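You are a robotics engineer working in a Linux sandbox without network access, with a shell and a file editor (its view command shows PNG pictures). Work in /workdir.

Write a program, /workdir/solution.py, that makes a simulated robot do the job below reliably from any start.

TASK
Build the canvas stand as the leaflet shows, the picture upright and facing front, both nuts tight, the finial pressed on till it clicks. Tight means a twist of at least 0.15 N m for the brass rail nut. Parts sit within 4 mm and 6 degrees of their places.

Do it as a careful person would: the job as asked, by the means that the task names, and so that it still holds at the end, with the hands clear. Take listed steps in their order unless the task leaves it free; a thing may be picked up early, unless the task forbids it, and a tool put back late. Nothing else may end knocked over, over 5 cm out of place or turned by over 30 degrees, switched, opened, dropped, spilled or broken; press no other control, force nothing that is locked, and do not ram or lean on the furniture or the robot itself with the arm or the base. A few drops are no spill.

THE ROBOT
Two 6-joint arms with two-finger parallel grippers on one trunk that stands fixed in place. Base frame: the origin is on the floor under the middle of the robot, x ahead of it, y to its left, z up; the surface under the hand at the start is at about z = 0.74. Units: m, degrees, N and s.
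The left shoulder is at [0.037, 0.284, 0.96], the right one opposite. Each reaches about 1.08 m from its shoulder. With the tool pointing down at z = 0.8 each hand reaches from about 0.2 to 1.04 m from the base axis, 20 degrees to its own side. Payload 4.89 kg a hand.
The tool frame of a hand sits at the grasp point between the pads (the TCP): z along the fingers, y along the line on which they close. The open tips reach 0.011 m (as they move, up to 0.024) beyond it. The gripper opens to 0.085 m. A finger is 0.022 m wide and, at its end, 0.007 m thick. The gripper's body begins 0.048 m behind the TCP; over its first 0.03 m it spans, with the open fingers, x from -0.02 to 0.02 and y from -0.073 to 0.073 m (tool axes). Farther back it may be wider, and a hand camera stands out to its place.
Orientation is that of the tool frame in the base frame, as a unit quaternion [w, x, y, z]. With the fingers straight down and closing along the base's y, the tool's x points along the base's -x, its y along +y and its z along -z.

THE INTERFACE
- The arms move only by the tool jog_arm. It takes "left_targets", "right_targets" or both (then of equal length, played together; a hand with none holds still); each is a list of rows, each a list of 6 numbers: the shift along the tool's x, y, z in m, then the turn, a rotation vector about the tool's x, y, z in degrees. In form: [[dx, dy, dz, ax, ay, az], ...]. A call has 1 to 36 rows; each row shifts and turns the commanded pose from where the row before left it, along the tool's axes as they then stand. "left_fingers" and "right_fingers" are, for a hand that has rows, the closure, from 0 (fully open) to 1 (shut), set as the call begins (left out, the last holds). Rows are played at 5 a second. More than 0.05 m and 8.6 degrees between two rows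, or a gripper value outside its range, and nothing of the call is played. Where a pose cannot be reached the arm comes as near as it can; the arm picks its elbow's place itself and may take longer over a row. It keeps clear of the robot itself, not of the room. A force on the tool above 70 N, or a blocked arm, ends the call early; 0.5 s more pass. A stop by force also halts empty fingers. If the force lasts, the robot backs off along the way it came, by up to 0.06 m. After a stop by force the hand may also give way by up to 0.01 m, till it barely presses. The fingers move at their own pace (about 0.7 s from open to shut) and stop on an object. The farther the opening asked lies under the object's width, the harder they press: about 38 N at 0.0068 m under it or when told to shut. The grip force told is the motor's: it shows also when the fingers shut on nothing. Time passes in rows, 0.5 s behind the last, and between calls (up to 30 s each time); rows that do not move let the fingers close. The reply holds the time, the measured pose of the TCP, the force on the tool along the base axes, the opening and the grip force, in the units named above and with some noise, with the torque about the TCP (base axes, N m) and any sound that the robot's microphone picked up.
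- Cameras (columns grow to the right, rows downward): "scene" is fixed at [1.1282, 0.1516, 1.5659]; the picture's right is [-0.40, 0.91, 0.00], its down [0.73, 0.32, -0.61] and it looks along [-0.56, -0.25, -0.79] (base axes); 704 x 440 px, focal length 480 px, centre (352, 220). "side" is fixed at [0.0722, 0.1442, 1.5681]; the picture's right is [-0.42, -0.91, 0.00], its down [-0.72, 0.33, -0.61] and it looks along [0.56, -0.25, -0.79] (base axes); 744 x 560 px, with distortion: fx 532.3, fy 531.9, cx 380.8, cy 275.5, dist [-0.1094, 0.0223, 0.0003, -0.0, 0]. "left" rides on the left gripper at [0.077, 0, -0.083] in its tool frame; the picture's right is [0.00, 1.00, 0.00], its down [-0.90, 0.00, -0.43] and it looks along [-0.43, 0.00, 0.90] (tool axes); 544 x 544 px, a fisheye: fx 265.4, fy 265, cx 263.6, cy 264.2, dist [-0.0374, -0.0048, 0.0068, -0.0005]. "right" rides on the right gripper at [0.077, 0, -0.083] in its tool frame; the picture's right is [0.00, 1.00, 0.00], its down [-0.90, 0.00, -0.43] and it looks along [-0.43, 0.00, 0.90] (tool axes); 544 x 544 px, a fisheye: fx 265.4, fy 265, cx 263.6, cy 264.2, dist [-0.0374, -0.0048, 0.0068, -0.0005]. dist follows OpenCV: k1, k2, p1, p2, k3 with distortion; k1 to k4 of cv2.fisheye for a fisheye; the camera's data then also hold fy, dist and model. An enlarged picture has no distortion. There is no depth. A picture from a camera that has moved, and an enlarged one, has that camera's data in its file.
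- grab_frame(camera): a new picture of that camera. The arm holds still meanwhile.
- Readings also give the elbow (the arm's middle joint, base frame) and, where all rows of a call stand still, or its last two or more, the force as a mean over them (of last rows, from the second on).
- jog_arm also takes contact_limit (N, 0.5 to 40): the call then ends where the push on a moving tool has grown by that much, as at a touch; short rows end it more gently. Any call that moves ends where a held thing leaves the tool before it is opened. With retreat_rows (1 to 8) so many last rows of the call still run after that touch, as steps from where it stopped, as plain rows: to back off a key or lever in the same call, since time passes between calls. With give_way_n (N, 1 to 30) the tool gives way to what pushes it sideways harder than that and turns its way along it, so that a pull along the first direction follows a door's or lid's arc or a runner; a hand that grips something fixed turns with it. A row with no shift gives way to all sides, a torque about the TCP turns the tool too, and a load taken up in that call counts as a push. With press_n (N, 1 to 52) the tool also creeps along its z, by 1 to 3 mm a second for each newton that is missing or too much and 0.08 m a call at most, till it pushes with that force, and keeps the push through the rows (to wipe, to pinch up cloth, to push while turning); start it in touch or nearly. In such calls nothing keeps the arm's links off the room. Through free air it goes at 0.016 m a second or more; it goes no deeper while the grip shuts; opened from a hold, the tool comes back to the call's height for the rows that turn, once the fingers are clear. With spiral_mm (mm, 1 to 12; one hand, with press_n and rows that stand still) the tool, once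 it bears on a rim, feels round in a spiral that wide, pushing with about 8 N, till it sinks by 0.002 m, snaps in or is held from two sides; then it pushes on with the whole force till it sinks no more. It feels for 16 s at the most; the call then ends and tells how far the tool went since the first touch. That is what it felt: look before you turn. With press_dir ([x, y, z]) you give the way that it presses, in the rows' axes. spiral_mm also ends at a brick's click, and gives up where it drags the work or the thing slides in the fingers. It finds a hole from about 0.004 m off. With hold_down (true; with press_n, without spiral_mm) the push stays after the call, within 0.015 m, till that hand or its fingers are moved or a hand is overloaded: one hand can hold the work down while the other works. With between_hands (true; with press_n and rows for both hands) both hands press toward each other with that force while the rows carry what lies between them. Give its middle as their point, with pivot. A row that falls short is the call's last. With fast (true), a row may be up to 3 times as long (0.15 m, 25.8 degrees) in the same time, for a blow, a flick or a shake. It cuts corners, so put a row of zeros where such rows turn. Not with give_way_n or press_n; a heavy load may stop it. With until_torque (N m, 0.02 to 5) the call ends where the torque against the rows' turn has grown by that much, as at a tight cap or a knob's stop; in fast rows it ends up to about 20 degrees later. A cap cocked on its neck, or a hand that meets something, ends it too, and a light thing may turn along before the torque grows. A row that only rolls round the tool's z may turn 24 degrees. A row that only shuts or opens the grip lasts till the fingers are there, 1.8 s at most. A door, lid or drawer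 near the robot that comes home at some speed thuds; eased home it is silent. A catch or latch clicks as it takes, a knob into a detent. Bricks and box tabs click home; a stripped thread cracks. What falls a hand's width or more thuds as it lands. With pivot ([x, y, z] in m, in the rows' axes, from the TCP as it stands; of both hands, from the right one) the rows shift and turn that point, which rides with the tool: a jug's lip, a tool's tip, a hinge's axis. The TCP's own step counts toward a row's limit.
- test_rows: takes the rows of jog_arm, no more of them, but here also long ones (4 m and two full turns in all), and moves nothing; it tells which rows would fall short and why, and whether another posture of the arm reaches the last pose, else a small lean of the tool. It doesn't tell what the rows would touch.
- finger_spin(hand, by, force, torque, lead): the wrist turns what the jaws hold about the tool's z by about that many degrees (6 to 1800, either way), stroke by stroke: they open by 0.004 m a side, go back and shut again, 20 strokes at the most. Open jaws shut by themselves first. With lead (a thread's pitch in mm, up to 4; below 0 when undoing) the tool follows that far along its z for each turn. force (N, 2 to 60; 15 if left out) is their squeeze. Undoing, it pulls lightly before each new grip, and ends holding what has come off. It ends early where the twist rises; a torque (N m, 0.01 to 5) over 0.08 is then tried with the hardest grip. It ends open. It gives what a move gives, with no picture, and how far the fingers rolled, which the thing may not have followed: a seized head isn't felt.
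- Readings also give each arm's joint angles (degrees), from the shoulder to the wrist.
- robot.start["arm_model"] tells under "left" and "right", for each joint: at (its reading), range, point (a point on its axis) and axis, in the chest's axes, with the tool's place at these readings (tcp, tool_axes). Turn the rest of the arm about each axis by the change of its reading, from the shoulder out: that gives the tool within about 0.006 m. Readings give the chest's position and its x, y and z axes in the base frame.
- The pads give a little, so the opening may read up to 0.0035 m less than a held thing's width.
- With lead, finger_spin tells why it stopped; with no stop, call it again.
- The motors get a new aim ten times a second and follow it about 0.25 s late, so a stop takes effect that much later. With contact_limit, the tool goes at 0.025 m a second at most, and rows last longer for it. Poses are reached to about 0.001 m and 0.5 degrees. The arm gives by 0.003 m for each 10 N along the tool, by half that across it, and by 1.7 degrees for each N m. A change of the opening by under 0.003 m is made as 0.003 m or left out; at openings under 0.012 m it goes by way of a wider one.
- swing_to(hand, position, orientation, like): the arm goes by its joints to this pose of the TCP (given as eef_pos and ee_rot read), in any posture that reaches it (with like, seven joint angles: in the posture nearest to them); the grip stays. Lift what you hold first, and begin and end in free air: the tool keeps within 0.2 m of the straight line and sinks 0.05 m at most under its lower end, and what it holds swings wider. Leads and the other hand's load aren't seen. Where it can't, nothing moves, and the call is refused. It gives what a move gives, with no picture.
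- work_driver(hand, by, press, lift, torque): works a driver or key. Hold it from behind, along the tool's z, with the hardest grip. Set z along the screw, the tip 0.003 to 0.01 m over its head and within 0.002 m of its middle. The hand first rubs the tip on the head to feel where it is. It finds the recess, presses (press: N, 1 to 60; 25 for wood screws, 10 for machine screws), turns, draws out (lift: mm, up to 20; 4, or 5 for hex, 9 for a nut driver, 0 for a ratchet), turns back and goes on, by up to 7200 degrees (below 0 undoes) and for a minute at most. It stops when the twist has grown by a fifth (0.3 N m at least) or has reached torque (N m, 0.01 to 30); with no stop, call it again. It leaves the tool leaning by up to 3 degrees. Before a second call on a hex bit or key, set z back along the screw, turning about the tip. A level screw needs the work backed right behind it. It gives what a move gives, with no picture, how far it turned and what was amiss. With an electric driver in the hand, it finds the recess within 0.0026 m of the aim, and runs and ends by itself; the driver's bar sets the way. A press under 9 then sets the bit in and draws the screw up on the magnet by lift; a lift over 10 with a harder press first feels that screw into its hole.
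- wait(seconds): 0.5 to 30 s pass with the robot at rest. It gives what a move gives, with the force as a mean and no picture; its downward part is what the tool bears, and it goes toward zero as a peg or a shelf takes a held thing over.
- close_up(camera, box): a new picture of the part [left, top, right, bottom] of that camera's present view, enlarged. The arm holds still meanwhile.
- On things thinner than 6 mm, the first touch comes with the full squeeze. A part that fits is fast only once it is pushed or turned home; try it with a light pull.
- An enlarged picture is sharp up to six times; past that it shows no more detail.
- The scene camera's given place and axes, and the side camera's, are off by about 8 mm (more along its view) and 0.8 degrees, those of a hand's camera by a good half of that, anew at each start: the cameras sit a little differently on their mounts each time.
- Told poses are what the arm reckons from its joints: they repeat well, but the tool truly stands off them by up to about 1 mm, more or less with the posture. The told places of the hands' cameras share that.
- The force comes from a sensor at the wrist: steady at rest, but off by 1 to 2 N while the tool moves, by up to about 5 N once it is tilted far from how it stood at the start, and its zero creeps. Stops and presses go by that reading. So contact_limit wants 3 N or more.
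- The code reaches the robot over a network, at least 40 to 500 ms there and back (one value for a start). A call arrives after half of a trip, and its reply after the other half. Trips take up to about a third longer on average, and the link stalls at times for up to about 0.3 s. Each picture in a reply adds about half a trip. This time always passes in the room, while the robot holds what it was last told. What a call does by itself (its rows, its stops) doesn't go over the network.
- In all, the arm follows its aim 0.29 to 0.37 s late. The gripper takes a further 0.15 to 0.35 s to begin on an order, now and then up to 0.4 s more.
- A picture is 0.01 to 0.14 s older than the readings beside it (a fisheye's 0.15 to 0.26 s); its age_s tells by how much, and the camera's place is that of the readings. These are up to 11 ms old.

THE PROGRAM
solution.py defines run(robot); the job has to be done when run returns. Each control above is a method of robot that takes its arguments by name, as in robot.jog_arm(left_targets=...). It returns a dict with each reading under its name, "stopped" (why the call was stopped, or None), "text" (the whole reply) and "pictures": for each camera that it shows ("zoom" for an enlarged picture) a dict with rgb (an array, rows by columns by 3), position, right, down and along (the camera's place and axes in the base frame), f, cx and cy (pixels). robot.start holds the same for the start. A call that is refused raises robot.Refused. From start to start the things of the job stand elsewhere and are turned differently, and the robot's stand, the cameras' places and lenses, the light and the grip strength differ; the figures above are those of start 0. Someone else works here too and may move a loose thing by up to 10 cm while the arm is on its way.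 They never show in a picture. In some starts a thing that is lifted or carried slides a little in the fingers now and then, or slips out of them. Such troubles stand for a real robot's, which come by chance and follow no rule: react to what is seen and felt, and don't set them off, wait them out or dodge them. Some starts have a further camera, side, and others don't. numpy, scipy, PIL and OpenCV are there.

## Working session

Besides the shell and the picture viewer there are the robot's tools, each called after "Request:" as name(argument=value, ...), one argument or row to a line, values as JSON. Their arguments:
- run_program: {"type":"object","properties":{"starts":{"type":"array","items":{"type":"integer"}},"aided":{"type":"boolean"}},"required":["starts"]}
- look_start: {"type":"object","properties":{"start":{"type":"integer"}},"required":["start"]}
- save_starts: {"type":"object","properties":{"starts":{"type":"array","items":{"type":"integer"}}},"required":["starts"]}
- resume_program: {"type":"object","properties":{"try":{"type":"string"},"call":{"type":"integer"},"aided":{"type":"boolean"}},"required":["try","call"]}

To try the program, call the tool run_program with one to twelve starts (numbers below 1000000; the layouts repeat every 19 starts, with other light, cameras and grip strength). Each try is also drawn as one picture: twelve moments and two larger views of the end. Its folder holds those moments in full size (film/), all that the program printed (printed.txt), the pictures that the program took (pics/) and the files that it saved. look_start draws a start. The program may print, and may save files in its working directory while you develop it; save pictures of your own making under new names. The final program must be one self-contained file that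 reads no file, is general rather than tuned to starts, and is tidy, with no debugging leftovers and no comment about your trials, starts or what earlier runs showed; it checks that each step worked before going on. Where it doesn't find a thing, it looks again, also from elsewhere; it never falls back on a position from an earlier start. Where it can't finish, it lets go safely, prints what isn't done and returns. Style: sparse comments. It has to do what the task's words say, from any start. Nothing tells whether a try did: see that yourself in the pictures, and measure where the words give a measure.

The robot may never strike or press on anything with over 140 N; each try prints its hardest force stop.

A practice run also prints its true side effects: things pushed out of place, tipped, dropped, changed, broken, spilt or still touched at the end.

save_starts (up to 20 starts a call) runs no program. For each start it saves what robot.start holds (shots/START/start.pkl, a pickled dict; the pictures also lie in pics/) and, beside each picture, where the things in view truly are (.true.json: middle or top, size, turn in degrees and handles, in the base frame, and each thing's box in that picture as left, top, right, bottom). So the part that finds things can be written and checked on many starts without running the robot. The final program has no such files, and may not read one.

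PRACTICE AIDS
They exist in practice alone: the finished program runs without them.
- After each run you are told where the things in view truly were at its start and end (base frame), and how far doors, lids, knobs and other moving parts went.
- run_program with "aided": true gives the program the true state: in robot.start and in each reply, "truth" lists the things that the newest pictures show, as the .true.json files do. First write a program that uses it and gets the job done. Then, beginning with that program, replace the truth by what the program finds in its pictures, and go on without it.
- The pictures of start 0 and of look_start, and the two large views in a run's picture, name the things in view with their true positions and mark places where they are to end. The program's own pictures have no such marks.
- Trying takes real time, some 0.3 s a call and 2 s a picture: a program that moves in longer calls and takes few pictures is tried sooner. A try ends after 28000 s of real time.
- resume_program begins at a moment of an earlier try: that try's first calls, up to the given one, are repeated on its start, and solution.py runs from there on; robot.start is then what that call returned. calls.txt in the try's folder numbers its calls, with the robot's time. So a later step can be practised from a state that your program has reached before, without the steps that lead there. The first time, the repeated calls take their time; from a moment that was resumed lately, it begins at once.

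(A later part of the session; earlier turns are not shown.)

```bash
cd /workdir && cat src/e_cell.py
```

```text
# The work place: what is known to be where, and how it is found

ROBOT = [box((-150, 180), (-600, 600), (0, 790)), rod((0, 0, 700), (0, 0, 1800), 70), box((-900, -260), (-2000, 2000), (0, 3000))]
LOOSE = ('ledge', 'mast', 'rail', 'upright', 'upright', 'clamp', 'pot', 'nut', 'nut', 'finial', 'peg', 'peg', 'canvas')
WORK_AREA = box((170, 1100), (-600, 500), (-1, 1))


def along(way):
    """The wish to look from that side."""
    return lambda ways, tools: 4 * (1 - ways @ unit(way))


class Cell:
    def __init__(self, robot):
        self.robot = robot
        self.arms = [Arm(self, 'left', 1), Arm(self, 'right', -1)]
        self.table, self.things, self.foot, self.mat = Body(shift(0, 0, 740)), [], None, WORK_AREA
        self.slack, self.snaps = [3, 3, 3, 0.5, 0.5, 0.5], 0
        self.clutter = [box((330, 1600), (-1200, 1200), (0, 280)), box((200, 1600), (-1200, 1200), (0, 195))]

    def call(self, tool, **arguments):
        try:
            reply = getattr(self.robot, tool)(**arguments)
        except self.robot.Refused as refusal:
            raise Trouble('the robot refused a call: %s' % refusal)
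        self.snaps += 'heard' in reply['text'] and 'snap' in reply['text']
        if tool != 'close_up':
            for arm in self.arms:
                arm.read(reply)
        return reply

    def other(self, arm):
        return self.arms[arm is self.arms[0]]

    def top(self, sink=0):
        return box((-2000, 2000), (-2000, 2000), (-500, -sink), self.table.T)

    def standing(self, *skip):
        return (ROBOT + [s.at(self.table.T) for s in self.clutter]
                + [s for t in self.things if t not in skip for s in t.solids()])

    def obstacles(self, *skip):
        return [self.top()] + self.standing(*skip)

    def look(self, *targets):
        """A picture for each pair of an arm and points."""
        tools, views = {arm: Body(arm.T) for arm in self.arms}, []
        for arm, points in targets:
            picture = self.call('close_up', camera=arm.name, box=arm.window(points))['pictures']['zoom']
            views.append(View(arm, picture, tools, arm.solids()[7:-2] + self.other(arm).solids()))
            arm.trim, arm.T = arm.trim @ inv(arm.T) @ tools[arm].T, tools[arm].T
        return views

    def vantage(self, arms, points, ranges, wish, ignore=(), beside=(), aim=14):
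        """The arm and the posture from which a camera sees the points best.

        wish prices the directions and tool poses; beside lists postures of the other arm, which else is at rest.
        """
        az, el, roll, far = np.array(list(itertools.product(
            range(0, 360, 20), (10, 22, 35, 50, 65, 78, 89), range(0, 360, 30), ranges))).T
        ahead = about(2, az) @ about(1, -90 - el)
        ways, cameras = -ahead[:, :, 2], np.tile(SAME, (len(az), 1, 1))
        cameras[:, :3, :3] = ahead @ about(2, roll) @ turn(-aim, 0, 0)[:3, :3]
        cameras[:, :3, 3] = points.mean(0) + far[:, None] * ways
        screens = [s for t in self.things if t not in ignore for s in t.solids()]
        found = []
        for arm in arms:
            tools = cameras @ inv(arm.lens.T)
            q, other = arm.solve(tools), self.other(arm)
            postures = list(beside) or [other.rest]
            cost = wish(ways, tools) + arm.effort(q) + np.abs(q - arm.q).max(1) / 150 + np.abs(far / ranges[0] - 1)
            order = np.argsort(cost)[:min(np.isfinite(cost).sum(), 1200)]
            balls, solids, here = arm.outline(), self.obstacles() + [s for p in postures for s in other.bulk(p)], []
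            hiding = screens + other.solids(postures[0])
            for batch in np.array_split(order, len(order) // 60 + 1):
                for i in batch[arm.room(q[batch], balls, solids) > 24]:
                    if not here or cost[i] < min(here)[0]:
                        here.append((cost[i] + 4 * hidden(cameras[i, :3, 3], points, hiding, 1).mean(), i))
                if here and cost[batch[-1]] >= min(here)[0]:
                    break
            found += [(c, arm, q[i]) for c, i in sorted(here)[:1]]
        if not found:
            raise Trouble('no place to look from')
        return min(found, key=lambda f: f[0])[1:]

    def make_way(self, arm, postures):
        """Sends the other arm to rest if it is near any of the arm's postures."""
        other = self.other(arm)
        if arm.room(postures, arm.outline(), other.bulk()).min() < 20:
            other.travel(other.rest)

    def go(self, arm, q, settle=2):
        """Moves the arm, after sending one or both to rest if there is no way otherwise."""
        for parked in ([], [self.other(arm)], [arm, self.other(arm)]):
            try:
                for idle in parked:
                    idle.travel(idle.rest)
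                self.make_way(arm, q)
                return arm.travel(q, settle)
            except NoWay:
                if len(parked) == 2:
                    raise

    def inspect(self, points, ranges, wish=along(Z), arms=None, **options):
        arm, q = self.vantage(arms or [a for a in self.arms if not a.held], points, ranges, wish, **options)
        self.go(arm, q, 3)
        return self.look((arm, points))[0]

    def locate(self, shape, views, area, known, tumbled=False, pitch=4):
        """The best match for a part in the views, as a thing with its score."""
        spots, solids = grid(area.at(self.table.T), pitch), [s for t in known for s in t.solids()]
        layers = [(spots, [t for t in known if not t.seat and t.shape.name != 'leaflet'])]
        if tumbled and shape.radius < 45 and any(t.seat for t in known):
            layers.append((spots[self.foot.solids()[0].distance(spots) < 5], [t for t in known if t.seat]))
        for view in views:
            view.prepare(known)
        rated, results = [], []
        for places, things in layers:
            relief = Relief(things, self.table.T[2, 3])
            for rest in shape.rests[:None if tumbled else 1]:
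                rated += search(views, shape, rest, places, relief, tumbled, pitch)
        for _, pose in sorted(rated, key=lambda r: -r[0]):
            if clearance(solids, carry(pose, shape.balls[None, :, :3]), shape.balls[:, 3])[0] < -2 * pitch:
                continue
            thing = Thing(shape, inv(self.table.T) @ pose, self.table)
            near = [v for v in views if v.inside(v.project(thing.middle), -shape.radius / 2)]
            slack = [Knob(v.tools[v.arm], self.slack, start=v.told) for v in near]
            if thing.perched:
                thing.T = spot(near, lying(thing), 2)
            score = fit(near, [thing], [lying(thing)] + slack, known, pitch * np.array([1.2, 0.8, 0.5, 0.3, 0.25]))[thing]
            if 0.35 < score.share < 0.7 and shape.name in LOOSE:
                score = refit(near, [lying(thing, 1.5)] + slack, known)
            for knob in slack:
                knob.body.T = knob.start
            results.append((thing, score))
            if len(results) >= 16 or len(results) >= 5 + 3 * tumbled and any(plain(s) for _, s in results):
                break
        return max(results, key=lambda r: r[1].share + 1.5 * min(r[1].worst, 0.4) - 0.04 * r[0].perched,
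                   default=(None, Score(0, 0, 0)))

    def find_landmarks(self):
        for x, y in ((620, -60), (500, -250), (750, -200), (500, 200), (800, 200)):
            view = self.inspect(patch(np.array([x, y, 740]), 400), (640, 580, 700), aim=18)
            foot, score = self.locate(SHAPES['foot'], [view], WORK_AREA, [], pitch=6)
            if score.share < 0.55:
                continue
            view = self.inspect(patch(foot.middle, 620), (640, 580, 700), aim=18)
            near = box((-300, 300), (-300, 300), (-1, 1), shift(*foot.T[:3, 3]))
            leaflet, score = self.locate(SHAPES['leaflet'], [view], near, [foot], pitch=8)
            if score.share > 0.45 and score.worst > 0.3 and score.count > 90:
                self.foot, self.things = foot, [foot, leaflet]
                self.clutter[0] = box((-230, 300), (110, 350), (0, 270), leaflet.T)
                return view
        raise Trouble('the foot and the leaflet were not found')

    def calibrate(self):
        """Finds how the hand cameras sit, and the table's height, from views of the foot."""
        foot, views, knobs = self.foot, [], []
        points = carry(foot.pose, foot.shape.corners)
        for arm in self.arms:
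            before = []
            for height in (1, 1, 0.7, 0.7, 0.7):
                def wish(ways, tools):
                    alike = [np.exp(((tools[:, :3, :3] * T[:3, :3]).sum((1, 2)) - 3) / 1.2) for T in before]
                    return 6 * np.abs(ways[:, 2] - height) + 4 * sum(alike)

                view = self.inspect(points, (330, 400, 470), wish, [arm], ignore=[foot])
                before.append(arm.T)
                knob = Knob(view.tools[arm], [6, 6, 6, 0.5, 0.5, 0.5])
                view.prepare([])
                seen = foot.parent.pose @ spot([view], Knob(foot, [8, 8, 0, 0, 0, 0.7]))
                view.tools[arm].T = foot.pose @ inv(seen) @ view.tools[arm].T
                if fit([view], [foot], [knob], self.things, (6, 4, 3, 2, 1.3, 1))[foot].share > 0.5:
                    views.append(view)
                    knobs.append(knob)
            if sum(v.arm is arm for v in views) < 3:
                raise Trouble('the %s camera could not be calibrated' % arm.name)
        self.slack = np.array([0.5, 0.5, 0.5, 0.06, 0.06, 0.06])
        for knob in knobs:
            knob.sigma = self.slack
        knobs += [Knob(arm.lens, [4, 4, 4, 0.5, 0.5, 0.5]) for arm in self.arms]
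        knobs += [Knob(self.table, [0, 0, 3, 0, 0, 0]), lying(foot, 10, 0, 0)]
        fit(views, [foot], knobs, self.things, (2, 2, 1.5, 1, 1, 0.9))

    def find_mat(self, view):
        """The stretch before the leaflet that shows enough of the mat's blue."""
        T, xs, ys = self.things[1].T, np.arange(-600, 601, 5), np.arange(-96, -600, -5)
        gain = view.sample(view.blue(), carry(self.table.T @ T, np.stack(np.meshgrid(xs, ys, [0]), -1)[:, :, 0])) - 0.25
        depth = gain[:, np.abs(xs) < 300].sum(1).cumsum().argmax()
        x0, x1 = (5 * s * gain[:depth, len(xs) // 2::s].sum(0).cumsum().argmax() for s in (-1, 1))
        self.mat = box((x0, x1), (ys[depth], ys[0]), (-1, 1), T)

    def missing(self):
        names = list(LOOSE)
        for thing in self.things:
            if thing.shape.name in names:
                names.remove(thing.shape.name)
        return names

    def confirm(self, thing, views, tumbled):
        """Locates a find anew, with a near look from another side."""
        ways = np.array([unit(v.camera[:3, 3] - thing.middle) for v in views])
        self.things.append(thing)
        try:
            near = self.inspect(np.r_[carry(thing.pose, thing.shape.corners), ball(thing.middle, 35)],
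                                140 + thing.shape.radius * np.array([1.5, 2.2, 3]),
                                lambda new, _: 3 * (new @ ways.T).max(1) + 4 * np.abs(new[:, 2] - 0.7), ignore=[thing])
        finally:
            self.things.remove(thing)
        return self.locate(thing.shape, views + [near], box((-24, 24), (-24, 24), (-1, 1), shift(*thing.middle[:2], 0)),
                           self.things, tumbled)

    def gather(self, views, area, tumbled=False):
        """Adds the missing parts that the views show."""
        failed = set()
        for name in self.missing():
            if name in failed:
                continue
            thing, score = self.locate(SHAPES[name], views, area, self.things, tumbled)
            whole = thing and any(v.inside(v.project(carry(thing.pose, thing.shape.corners))).all() for v in views)
            if score.share > 0.42 and (tumbled or not whole or not plain(score)):
                thing, score = self.confirm(thing, views, tumbled)
            if plain(score):
                self.things.append(thing)
                if name == 'canvas' and not any(t.shape.name == 'block' for t in self.things):
                    self.things.append(Thing(SHAPES['block'], thing.T @ shift(0, 0, -8), self.table))
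            else:
                failed.add(name)

    def sweep(self, tumbled=False, earlier=()):
        """Looks over the whole mat for the missing parts: from above, more widely, and then from the sides."""
        area = Solid(self.mat.T, self.mat.half + [70, 70, 0], False)
        for way, half, count in ((Z, 225, 4), (heading(90, 70), 420, 3), (heading(90, 55), 280, 4), (heading(180, 60), 360, 4)):
            if self.missing():
                views = [self.inspect(patch(carry(self.table.T @ area.T, (x, 0, 0)), half), (470, 420, 530), along(way), aim=18)
                         for x in np.linspace(-1, 1, count) * (area.half[0] - 170)]
                self.gather(views, area, tumbled or way is not Z)
                if earlier:
                    self.gather(earlier, area)

    def survey(self):
        for arm in self.arms:
            arm.nudge(max(1130 - arm.T[2, 3], 0) * Z, 45)
        overview = self.find_landmarks()
        self.calibrate()
        leaflet = self.things[1]
        fit([overview], [leaflet], [lying(leaflet)], self.things, (12, 8, 5, 3, 2))
        self.find_mat(overview)
        self.sweep(earlier=[overview])
        if self.missing():
            raise Trouble('no %s was found' % self.missing()[0])
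        self.fence()

    def fence(self):
        """Off the mat there may be other work: low near it, and tall farther out."""
        T, reach = self.mat.T, self.mat.half + [60, 30, 0]
        parts = [carry(inv(self.table.T @ T) @ t.pose, t.shape.corners) for t in self.things if t.shape.name in LOOSE]
        points = np.concatenate([[reach, -reach]] + [p + s * np.array([45, 25, 0]) for p in parts for s in (1, -1)])
        (x0, _, _), (x1, y, _) = points.min(0), points.max(0)
        self.clutter[1:] = [box((x0 - 600, x0), (-900, 900), (0, 70), T), box((x1, x1 + 600), (-900, 900), (0, 70), T),
                            box((-900, 900), (y, y + 900), (0, 110), T), box((x0 - 900, x0 - 130), (-900, 900), (0, 270), T)]
```

```bash
cd /workdir && cat src/g_job.py
```

```text
# The job

FIRM, SLIDING = (0.8, 0.5, 0.8, 0.3, 1, 0.3), (3, 0.6, 3, 0.4, 3, 0.4)
HOPS = [(0, 0), (0, 0), (0, 0.7), (0, -0.7), (1, 0), (-1, 0), (0, 1.4), (0, -1.4), (0, 0)]
NUT_TORQUE = 0.25


def picture(view, canvas):
    """Whether the view shows the canvas's painted face, and whether its sky is at the canvas's top."""
    T = canvas.chain(view.tools)[-1][1]
    y = 8 * np.sign(carry(inv(T), view.camera[:3, 3])[1])
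    points = carry(T, [[(x, y, z) for x in range(-56, 57, 8)] for z in (12, 24, 60, 120, 156, 168)])
    r, g, b = np.moveaxis(view.sample(view.rgb, points, np.nan), -1, 0)
    total = r + g + b + 20
    return np.nanmedian((r + b - 2 * g) / total) > 0.12, np.nanmedian(((b - g) / total)[4:]) > np.nanmedian(((b - g) / total)[:2])


class Handler(Planner):
    """Picks loose parts up and lays them down."""

    def sight(self, arm, part):
        """Corrects a part's pose from the arm's camera."""
        views = self.look((arm, np.r_[carry(part.pose, part.shape.corners), ball(part.middle, 25)]))
        knob = lying(part, 4) if part.parent is self.table else Knob(part, [2, 2, 2, 2, 2, 2 * bool(part.shape.spins)])
        if not sure(refit(views, [knob], self.things)):
            views[0].prepare([t for t in self.things if t is not part])
            if not plain(refit(views, [knob], self.things, [spot(views, knob, 4)])):
                raise Missing('the %s is not where it was' % part.shape.name)

    def grasp(self, move):
        arm, part, grip = move.arm, move.part, move.grip

        def tool(back):
            return skewed((part.pose @ move.spin @ grip.T)[None], np.array([grip.width]), move.skew)[0] @ shift(0, 0, -back)

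        arm.fingers(grip.width + OPENING)
        self.go(arm, arm.solve(tool(70))[0])
        self.sight(arm, part)
        self.make_way(arm, arm.solve(tool(0)))
        try:
            if arm.line(tool(28), 5, 1, contact_limit=8):
                raise Missing('the fingers met something above the %s' % part.shape.name)
            self.sight(arm, part)
            arm.line(tool(-3 * bool(move.skew)), 4 - 2 * bool(move.skew), contact_limit=5)
            if offset(arm.T, tool(0))[2] > 3:
                raise Missing('the fingers met something beside the %s' % part.shape.name)
            arm.fingers(grip.width - 7)
            if not -3.6 < arm.width - grip.width < 2.5 + abs(move.skew) / 5 or arm.squeeze < 8:
                raise Missing('the fingers did not get the %s' % part.shape.name)
        except Missing:
            arm.fingers(grip.width + OPENING)
            arm.line(tool(70), 12)
            raise
        arm.held, arm.grasp, arm.source = part, grip, part.pose @ move.spin
        part.T, part.parent = inv(grip.T), arm

    def in_hand(self, arm, views, knobs=()):
        """Corrects the held part's pose, and gives its knob. A slide is believed only where it fits plainly better."""
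        part = arm.held
        firm, sliding = (Knob(part, sigma, inv(part.T) @ shift(0, 0, 10)) for sigma in (FIRM, SLIDING))
        share, kept = fit(views, [part], [firm, *knobs], self.things)[part].share, part.T
        score = refit(views, [sliding, *knobs], self.things) if share < 0.85 else None
        if score and sure(score) and score.share > share + 0.1:
            return Knob(part, FIRM, firm.pivot)
        part.T = kept if share > 0.4 else firm.start
        return firm

    def release(self, arm, parent):
        part, arm.held = arm.held, None
        part.put(part.pose, parent)
        self.withdraw(arm)

    def withdraw(self, arm):
        arm.fingers(arm.grasp.width + OPENING)
        arm.line(arm.T @ shift(0, 0, -70), 12, 1)

    def set_down(self, arm, pose):
        part = arm.held

        def tool(height):
            return moved(pose, height * Z) @ inv(part.T)

        self.go(arm, arm.solve(tool(LIFT))[0])
        self.in_hand(arm, self.look((arm, carry(part.pose, part.shape.corners))))
        if not arm.line(tool(10), 5, contact_limit=5):
            arm.line(tool(-6), 1, contact_limit=3.5)
        self.release(arm, self.table)
        part.put(moved(pose, (part.middle - carry(pose, part.shape.middle)) * [1, 1, 0]), self.table)
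        part.settle()

    def refind(self, part):
        """Looks for a part that was moved or has fallen: round where it was, and then all over the mat."""
        centre = np.r_[part.middle[:2], self.table.T[2, 3]]
        points, side = patch(centre, 130 + part.shape.radius), unit((centre - self.things[1].middle) * [1, 1, 0] + 150 * Z)
        views = [self.inspect(points, (380, 330, 450), along(way), aim=18) for way in (Z + side, Z)]
        self.things = [t for t in self.things if t is not part]
        for thing in [t for t in self.things if t.shape.name in LOOSE and t.parent is self.table]:
            before = thing.T
            if sum(len(v.visible(thing, self.things)) for v in views) > 50:
                if fit(views, [thing], [lying(thing, 3)], self.things)[thing].share < 0.35:
                    self.things.remove(thing)
            thing.T = before
        self.gather(views, box((-140, 140), (-140, 140), (-1, 1), shift(*centre[:2], 0)), True)
        self.sweep(True)
        self.fence()


class Job(Handler):
    def __init__(self, robot):
        super().__init__(robot)
        self.seats, self.watcher = [], None

    def stand(self):
        return [self.foot] + [s.part for s in self.seats if s.part]

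    def second_camera(self, views):
        """The knobs for how far the arms disagree."""
        return [Knob(v.tools[v.arm], 2 * self.slack, start=v.told) for v in views if v.arm is not views[0].arm]

    def observe(self, views, knob, guides=(), play=2):
        """Corrects the poses of the knob's part, the foot and the guiding seats' parts; tells whether the stand was seen."""
        fitted = {s: s.knob(s.part) for s in self.seats if s.part}
        knobs = [knob, lying(self.foot, play, 1, 0.2), *fitted.values(), *self.second_camera(views)]
        before = {k.body: k.body.T for k in knobs}
        scores = fit(views, [knob.body] + self.stand(), knobs, self.things)
        steady = any(sure(scores[t]) for t in self.stand())
        for seat, k in fitted.items():
            k.limit(1.7)
            if seat not in guides:
                seat.part.T = before[seat.part]
        if not steady:
            for body, T in before.items():
                body.T = T
        return steady

    def mouth(self, seat, rim, radius):
        """Points round the place where the part meets the rim."""
        return np.concatenate([ball(p, radius) for p in carry(seat.before(rim), seat.tips)])

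    def post_watcher(self, arm, seat):
        """Brings the idle arm's camera to where it sees the first rim from another side."""
        rim, inward, edges = seat.rims[0], seat.inward, seat.shape.edges[:, :3]
        near = edges[norm(edges[:, None] - seat.tips, axis=2).min(1) < 22][:12]
        points = np.r_[self.mouth(seat, rim, 22), carry(seat.before(rim + 4), near)]
        tools = [seat.before(d) @ inv(arm.held.T) for d in (rim + 4, rim + HOVER, rim / 2, 0)]
        own = unit(carry(tools[0], MOUNT[:3, 3]) - points.mean(0))

        def wish(ways, _):
            return 3 * (ways @ own) ** 2 + 4 * np.abs(ways @ inward + 0.4)

        watcher, far = self.other(arm), 170 + np.ptp(points, axis=0).max() * 0.6
        postures = np.r_[arm.solve(tools + [tools[-1] @ shift(0, 0, -70)]), [arm.q]]
        postures = postures[np.isfinite(postures).all(1)]
        try:
            watcher.travel(self.vantage([watcher], points, (far, 1.3 * far, 1.7 * far), wish, [arm.held], postures)[1])
            self.watcher = watcher
        except Trouble:
            self.watcher = None
            self.make_way(arm, postures)

    def measure(self, arm, seat, rim, radius=40):
        part, points = arm.held, self.mouth(seat, rim, radius)
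        views = self.look((arm, np.r_[points, carry(part.pose, part.shape.corners)]), *[(self.watcher, points)] * bool(self.watcher))
        knob = self.in_hand(arm, views, self.second_camera(views))
        return self.observe(views, knob, [guide for guide, _ in seat.anchors], radius / 25)

    def approach(self, arm, seat):
        """Brings the held part up to the seat's first rim."""
        part, rim = arm.held, seat.rims[0]
        self.go(arm, arm.solve(seat.hover @ inv(part.T))[0])
        self.post_watcher(arm, seat)
        arm.line(seat.hover @ inv(part.T))
        if not self.measure(arm, seat, rim, 80):
            raise Trouble('the stand is not where it was')
        tools, widths = (seat.pose @ inv(part.T))[None], np.array([arm.grasp.width])
        slid = norm(offset(inv(part.T), arm.grasp.T)) > 4
        if slid and not np.isfinite(self.access(arm, part, tools, widths, -seat.inward, rim + 12)[0]):
            raise Trouble('the %s has slid too far in the fingers' % part.shape.name)
        arm.line(seat.before(rim + 12) @ inv(part.T), 5, 1, contact_limit=seat.touch + 3)
        self.measure(arm, seat, rim)

    def thread(self, arm, seat, rim):
        """Gets the held part past the rim."""
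        part = arm.held

        def tool(distance, hop):
            return seat.before(distance) @ shift(*hop, 0) @ inv(part.T)

        for hop in HOPS:
            arm.line(tool(rim + 4, hop), 3, 1, contact_limit=seat.touch + 3)
            self.measure(arm, seat, rim)
            if seat.distance(part) < rim + 9:
                arm.line(tool(rim + 2, hop), 2)
                arm.nudge((seat.distance(part) - max(rim - 6, 0)) * seat.inward, 1, contact_limit=seat.touch)
                if seat.distance(part) < rim - 3:
                    return
            arm.nudge(-7 * seat.inward)
        raise Trouble('the %s does not go in' % part.shape.name)

    def press(self, arm, seat, force):
        arm.nudge((seat.distance(arm.held) + 5 + force / 1.8) * seat.inward, 2, contact_limit=force)

    def push_home(self, arm, seat):
        part = arm.held
        for more in (0, 2, 4):
            self.press(arm, seat, seat.push + more)
            self.measure(arm, seat, 0)
            aside = abs(offset(seat.pose, part.pose)[0])
            if seat.holds(part) and (seat.shape.name != 'canvas' or aside < 1.2):
                return
            arm.nudge(-5 * seat.inward)
            if seat.distance(part) > seat.rims[-1] + 2:
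                self.thread(arm, seat, min(seat.rims, key=lambda rim: abs(rim + 5 - seat.distance(part))))
            else:
                arm.line(seat.before(seat.distance(part)) @ inv(part.T), 1, 1, contact_limit=seat.touch + 3)
        self.press(arm, seat, seat.push)

    def screw(self, arm, seat):
        """Turns the held nut down its stud till it is tight."""
        rolls = arm.solve([arm.T @ turn(0, 0, a) for a in range(0, 360, 20)])
        self.make_way(arm, rolls[np.isfinite(rolls).all(1)])
        self.watcher, nut, arm.held = None, arm.held, None
        height = np.clip(seat.distance(nut), 0, seat.rims[0])
        for _ in range(5):
            nut.put(seat.before(height), self.foot)
            coaxial = frame(carry(nut.pose, arm.grasp.T[:3, 3]), seat.inward, arm.T[:3, 1])
            if norm(offset(arm.T, coaxial)) > 1.5:
                arm.fingers(arm.grasp.width + OPENING)
                arm.line(coaxial, 2, 1, contact_limit=6)
            reply = self.call('finger_spin', hand=arm.name, by=900, force=15, torque=NUT_TORQUE, lead=1)
            tight, height = 'torque asked' in (reply['stopped'] or ''), max(height - 2.5, 0)
            if tight:
                break
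        self.withdraw(arm)
        return tight

    def click(self, arm, seat, snaps):
        """Presses the finial on till it is heard to snap: in the grip first, then with shut fingers on its top."""
        for force in (seat.push, seat.push + 10):
            if self.snaps == snaps:
                self.press(arm, seat, force)
        self.release(arm, self.foot)
        if self.snaps == snaps:
            arm.fingers(0)
            above = frame(carry(seat.pose, (24 + fingertip(0) + 14) * Z), seat.inward, arm.T[:3, 1])
            arm.line(above, 5, 1, contact_limit=8)
            arm.nudge(45 * seat.inward, 2, contact_limit=40)
            arm.line(above @ shift(0, 0, -30), 12)
            arm.fingers(arm.grasp.width + OPENING)
        return self.snaps > snaps

    def insert(self, arm, seat):
        """Takes the held part home, lets go of it, and tells whether it is fast."""
        part, snaps = arm.held, self.snaps
        for rim in seat.rims:
            if seat.distance(part) > rim - 3:
                self.thread(arm, seat, rim)
        if seat.shape.name == 'nut':
            return self.screw(arm, seat)
        if seat.shape.name == 'finial':
            return self.click(arm, seat, snaps)
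        self.push_home(arm, seat)
        self.release(arm, self.foot)
        return True

    def find_on_seat(self, seat, part, views=()):
        """Looks for the part in its seat or on the way there, from elsewhere too if need be."""
        before, points = part.pose, np.r_[self.mouth(seat, 0, 40), carry(seat.pose, seat.shape.corners)]
        starts = [inv(self.foot.pose) @ seat.before(d) for d in np.arange(0, seat.rims[0] + 8, 6)]
        part.put(part.pose, self.foot)
        for way in (None, Z - self.foot.pose[:3, 1], Z + 0.5 * self.foot.pose[:3, 0]):
            if way is not None:
                views = [self.inspect(points, 150 + seat.shape.radius * np.array([1.2, 1.8, 2.6]), along(way), ignore=[part])]
            knob = seat.knob(part, 3)
            if views and sure(refit(views, [knob, *self.second_camera(views)], self.things, starts)):
                self.observe(views, knob)
                return True
        part.put(before, self.foot)
        return False

    def regrip(self, seat, part, shunned):
        """Takes hold of a part that is on the stand but not home."""
        grips = [g for g in part.shape.grips if part.shape.name not in ('nut', 'finial') or g.T[2, 2] < -0.99]
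        moves = [Move(cost + g.cost + 2 * shunned.count((arm, id(g))), arm, part, SAME, g, 0, None) for arm in self.arms
                 for cost, g in zip(self.grip_costs(arm, part, [part.pose, seat.pose], grips, -seat.inward, 10).sum(0), grips)]
        move = min(moves, key=lambda m: m.cost)
        if not np.isfinite(move.cost):
            raise Trouble('no hand gets at the %s on the stand' % part.shape.name)
        return move

    def orient(self, canvas):
        """Turns the canvas's frame so that the picture is on its front, with the purple sky at the top."""
        T = canvas.pose
        first = np.sign((self.foot.middle - canvas.middle) @ T[:3, 1] + 1e3 * T[2, 1])
        for side in (first, -first):
            normal = side * T[:3, 1] + 0.7 * Z
            view = self.inspect(carry(T, canvas.shape.corners), (300, 360, 430), along(normal), ignore=[canvas])
            if not sure(refit([view], [lying(canvas, 4)], self.things)):
                raise Missing('the canvas is not where it was')
            shown, upright = picture(view, canvas)
            if shown:
                behind = carry(inv(canvas.pose), view.camera[:3, 3])[1] > 0
                canvas.T = canvas.T @ shift(*canvas.shape.middle) @ turn(0, 180 * (not upright), 0) @ turn(0, 0, 180 * behind)
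                canvas.T = canvas.T @ shift(*-canvas.shape.middle)
                canvas.settle()
                return
        raise Trouble('no picture shows on the canvas')

    def find_stand(self):
        view = self.inspect(patch(self.foot.middle, 260), (450, 400, 520), ignore=self.stand(), aim=18)
        if not sure(refit([view], [lying(self.foot, 3)], self.things)):
            area = box((-130, 130), (-130, 130), (-1, 1), self.foot.T)
            foot, score = self.locate(self.foot.shape, [view], area, [t for t in self.things if t not in self.stand()], pitch=6)
            if score.share > 0.4 and score.worst > 0.25:
                self.foot.T = foot.T

    def unload(self, seat):
        """Takes a held part off the stand and back to where it came from; failing that, lets go of it low."""
        for arm in [a for a in self.arms if a.held]:
            part = arm.held
            astray = norm(part.pose[:3, 3] - seat.before(seat.distance(part))[:3, 3])
            try:
                if astray < 12 and seat.distance(part) < seat.rims[0] + HOVER:
                    arm.nudge((seat.distance(part) - seat.rims[0] - HOVER) * seat.inward, 4, contact_limit=15)
                self.set_down(arm, arm.source)
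            except Slipped:
                raise
            except Trouble:
                arm.nudge(-400 * Z, 5, contact_limit=5)
                self.release(arm, self.table)
                raise Missing('the %s could not be taken back' % part.shape.name)

    def attempt(self, seat, shunned):
        """One go at the seat, or one move toward it."""
        if seat.shape.name in self.missing():
            self.sweep(True)
        parts = [t for t in self.things if t.shape is seat.shape and not t.seat]
        if not parts:
            raise Trouble('no %s was found' % seat.shape.name)
        self.busy = next((t for t in parts if t.parent is self.foot), parts[0])
        engaged = self.busy.parent is self.foot
        if seat.shape.name == 'canvas' and not engaged:
            self.orient(self.busy)
        move = self.regrip(seat, self.busy, shunned) if engaged else self.plan(seat, parts, shunned)
        arm, part, source = move.arm, move.part, move.arm.source
        self.busy, self.tried = part, (arm, id(move.grip))
        self.grasp(move)
        if engaged:
            arm.source = source
            self.post_watcher(arm, seat)
        else:
            arm.nudge(LIFT * Z, 12)
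            if move.stop is not None:
                return self.set_down(arm, move.stop)
            self.approach(arm, seat)
        fast = self.insert(arm, seat)
        points = np.r_[self.mouth(seat, 0, 40), carry(seat.pose, seat.shape.corners)]
        if not self.find_on_seat(seat, part, self.look(*[(a, points) for a in (arm, self.watcher) if a])):
            raise Missing('the %s is not in its place' % part.shape.name)
        if fast and seat.holds(part, 3):
            seat.part, part.seat = part, seat

    def recover(self, seat, trouble):
        """Frees the hands and finds out where things are."""
        part = self.busy
        try:
            self.unload(seat)
        except (Slipped, Missing) as worse:
            trouble = worse
        if isinstance(trouble, Slipped):
            arm = self.tried[0]
            arm.fingers(arm.grasp.width + OPENING)
            if arm.room(arm.solve(arm.T @ shift(0, 0, -60)), arm.outline(), self.obstacles(part))[0] > 0:
                arm.line(arm.T @ shift(0, 0, -60), 12)
            near = norm(part.pose[:3, 3] - seat.before(seat.distance(part))[:3, 3]) < 30
            if near and self.find_on_seat(seat, part):
                return
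        if isinstance(trouble, (Slipped, Missing)):
            self.refind(part)
        else:
            self.find_stand()

    def step(self, seat):
        shunned, reasons, trouble, self.busy, self.tried = [], [], None, None, None
        for _ in range(12):
            try:
                if trouble:
                    self.recover(seat, trouble)
                trouble = None
                self.attempt(seat, shunned)
            except Trouble as error:
                print('Setback:', error)
                trouble = error
                if not isinstance(error, Slipped):
                    shunned.append(self.tried)
                    reasons.append(str(error))
                    if reasons.count(str(error)) == 4:
                        break
            if seat.part:
                return
        raise Trouble('the %s could not be fitted' % seat.shape.name)

    def review(self):
        """The seats whose parts are seen to be out of place."""
        points = np.concatenate([carry(t.pose, t.shape.corners) for t in self.stand()])
        views = [self.inspect(points, (330, 400, 480), along(self.foot.pose[:3, :3] @ way), ignore=self.stand())
                 for way in ((0.7, -1, 0.7), (-0.7, -1, 0.7))]
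        knobs = [lying(self.foot, 3, 1, 0.2)] + [s.knob(s.part, 2) for s in self.seats]
        scores = fit(views, self.stand(), knobs + [Knob(views[1].tools[views[1].arm], 2 * self.slack)], self.things)
        return [s for s in self.seats if sure(scores[s.part]) and not s.holds(s.part, 4)
                or scores[s.part].share < 0.25 and sum(len(v.visible(s.part, self.things)) for v in views) > 40]

    def build(self):
        self.survey()
        self.seats = leaflet_steps(self.foot)
        for seat in self.seats:
            self.step(seat)
        for seat in self.review():
            print('Not sure that the %s is still in its place.' % seat.shape.name)

    def stand_clear(self):
        for arm in self.arms:
            try:
                self.unload(next(s for s in self.seats if not s.part)) if arm.held else None
            except Trouble as trouble:
                print('While letting go:', trouble)
            try:
                self.go(arm, arm.rest)
            except Trouble as trouble:
                print('While drawing back:', trouble)


def run(robot):
    job = Job(robot)
    try:
        job.build()
        print('The canvas stand is built.')
    except Exception as trouble:
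        left = [s.shape.name for s in job.seats if not s.part] or LOOSE
        print('Stopped: %s. Not fitted: %s.' % (trouble, ', '.join(left)))
    job.stand_clear()
```

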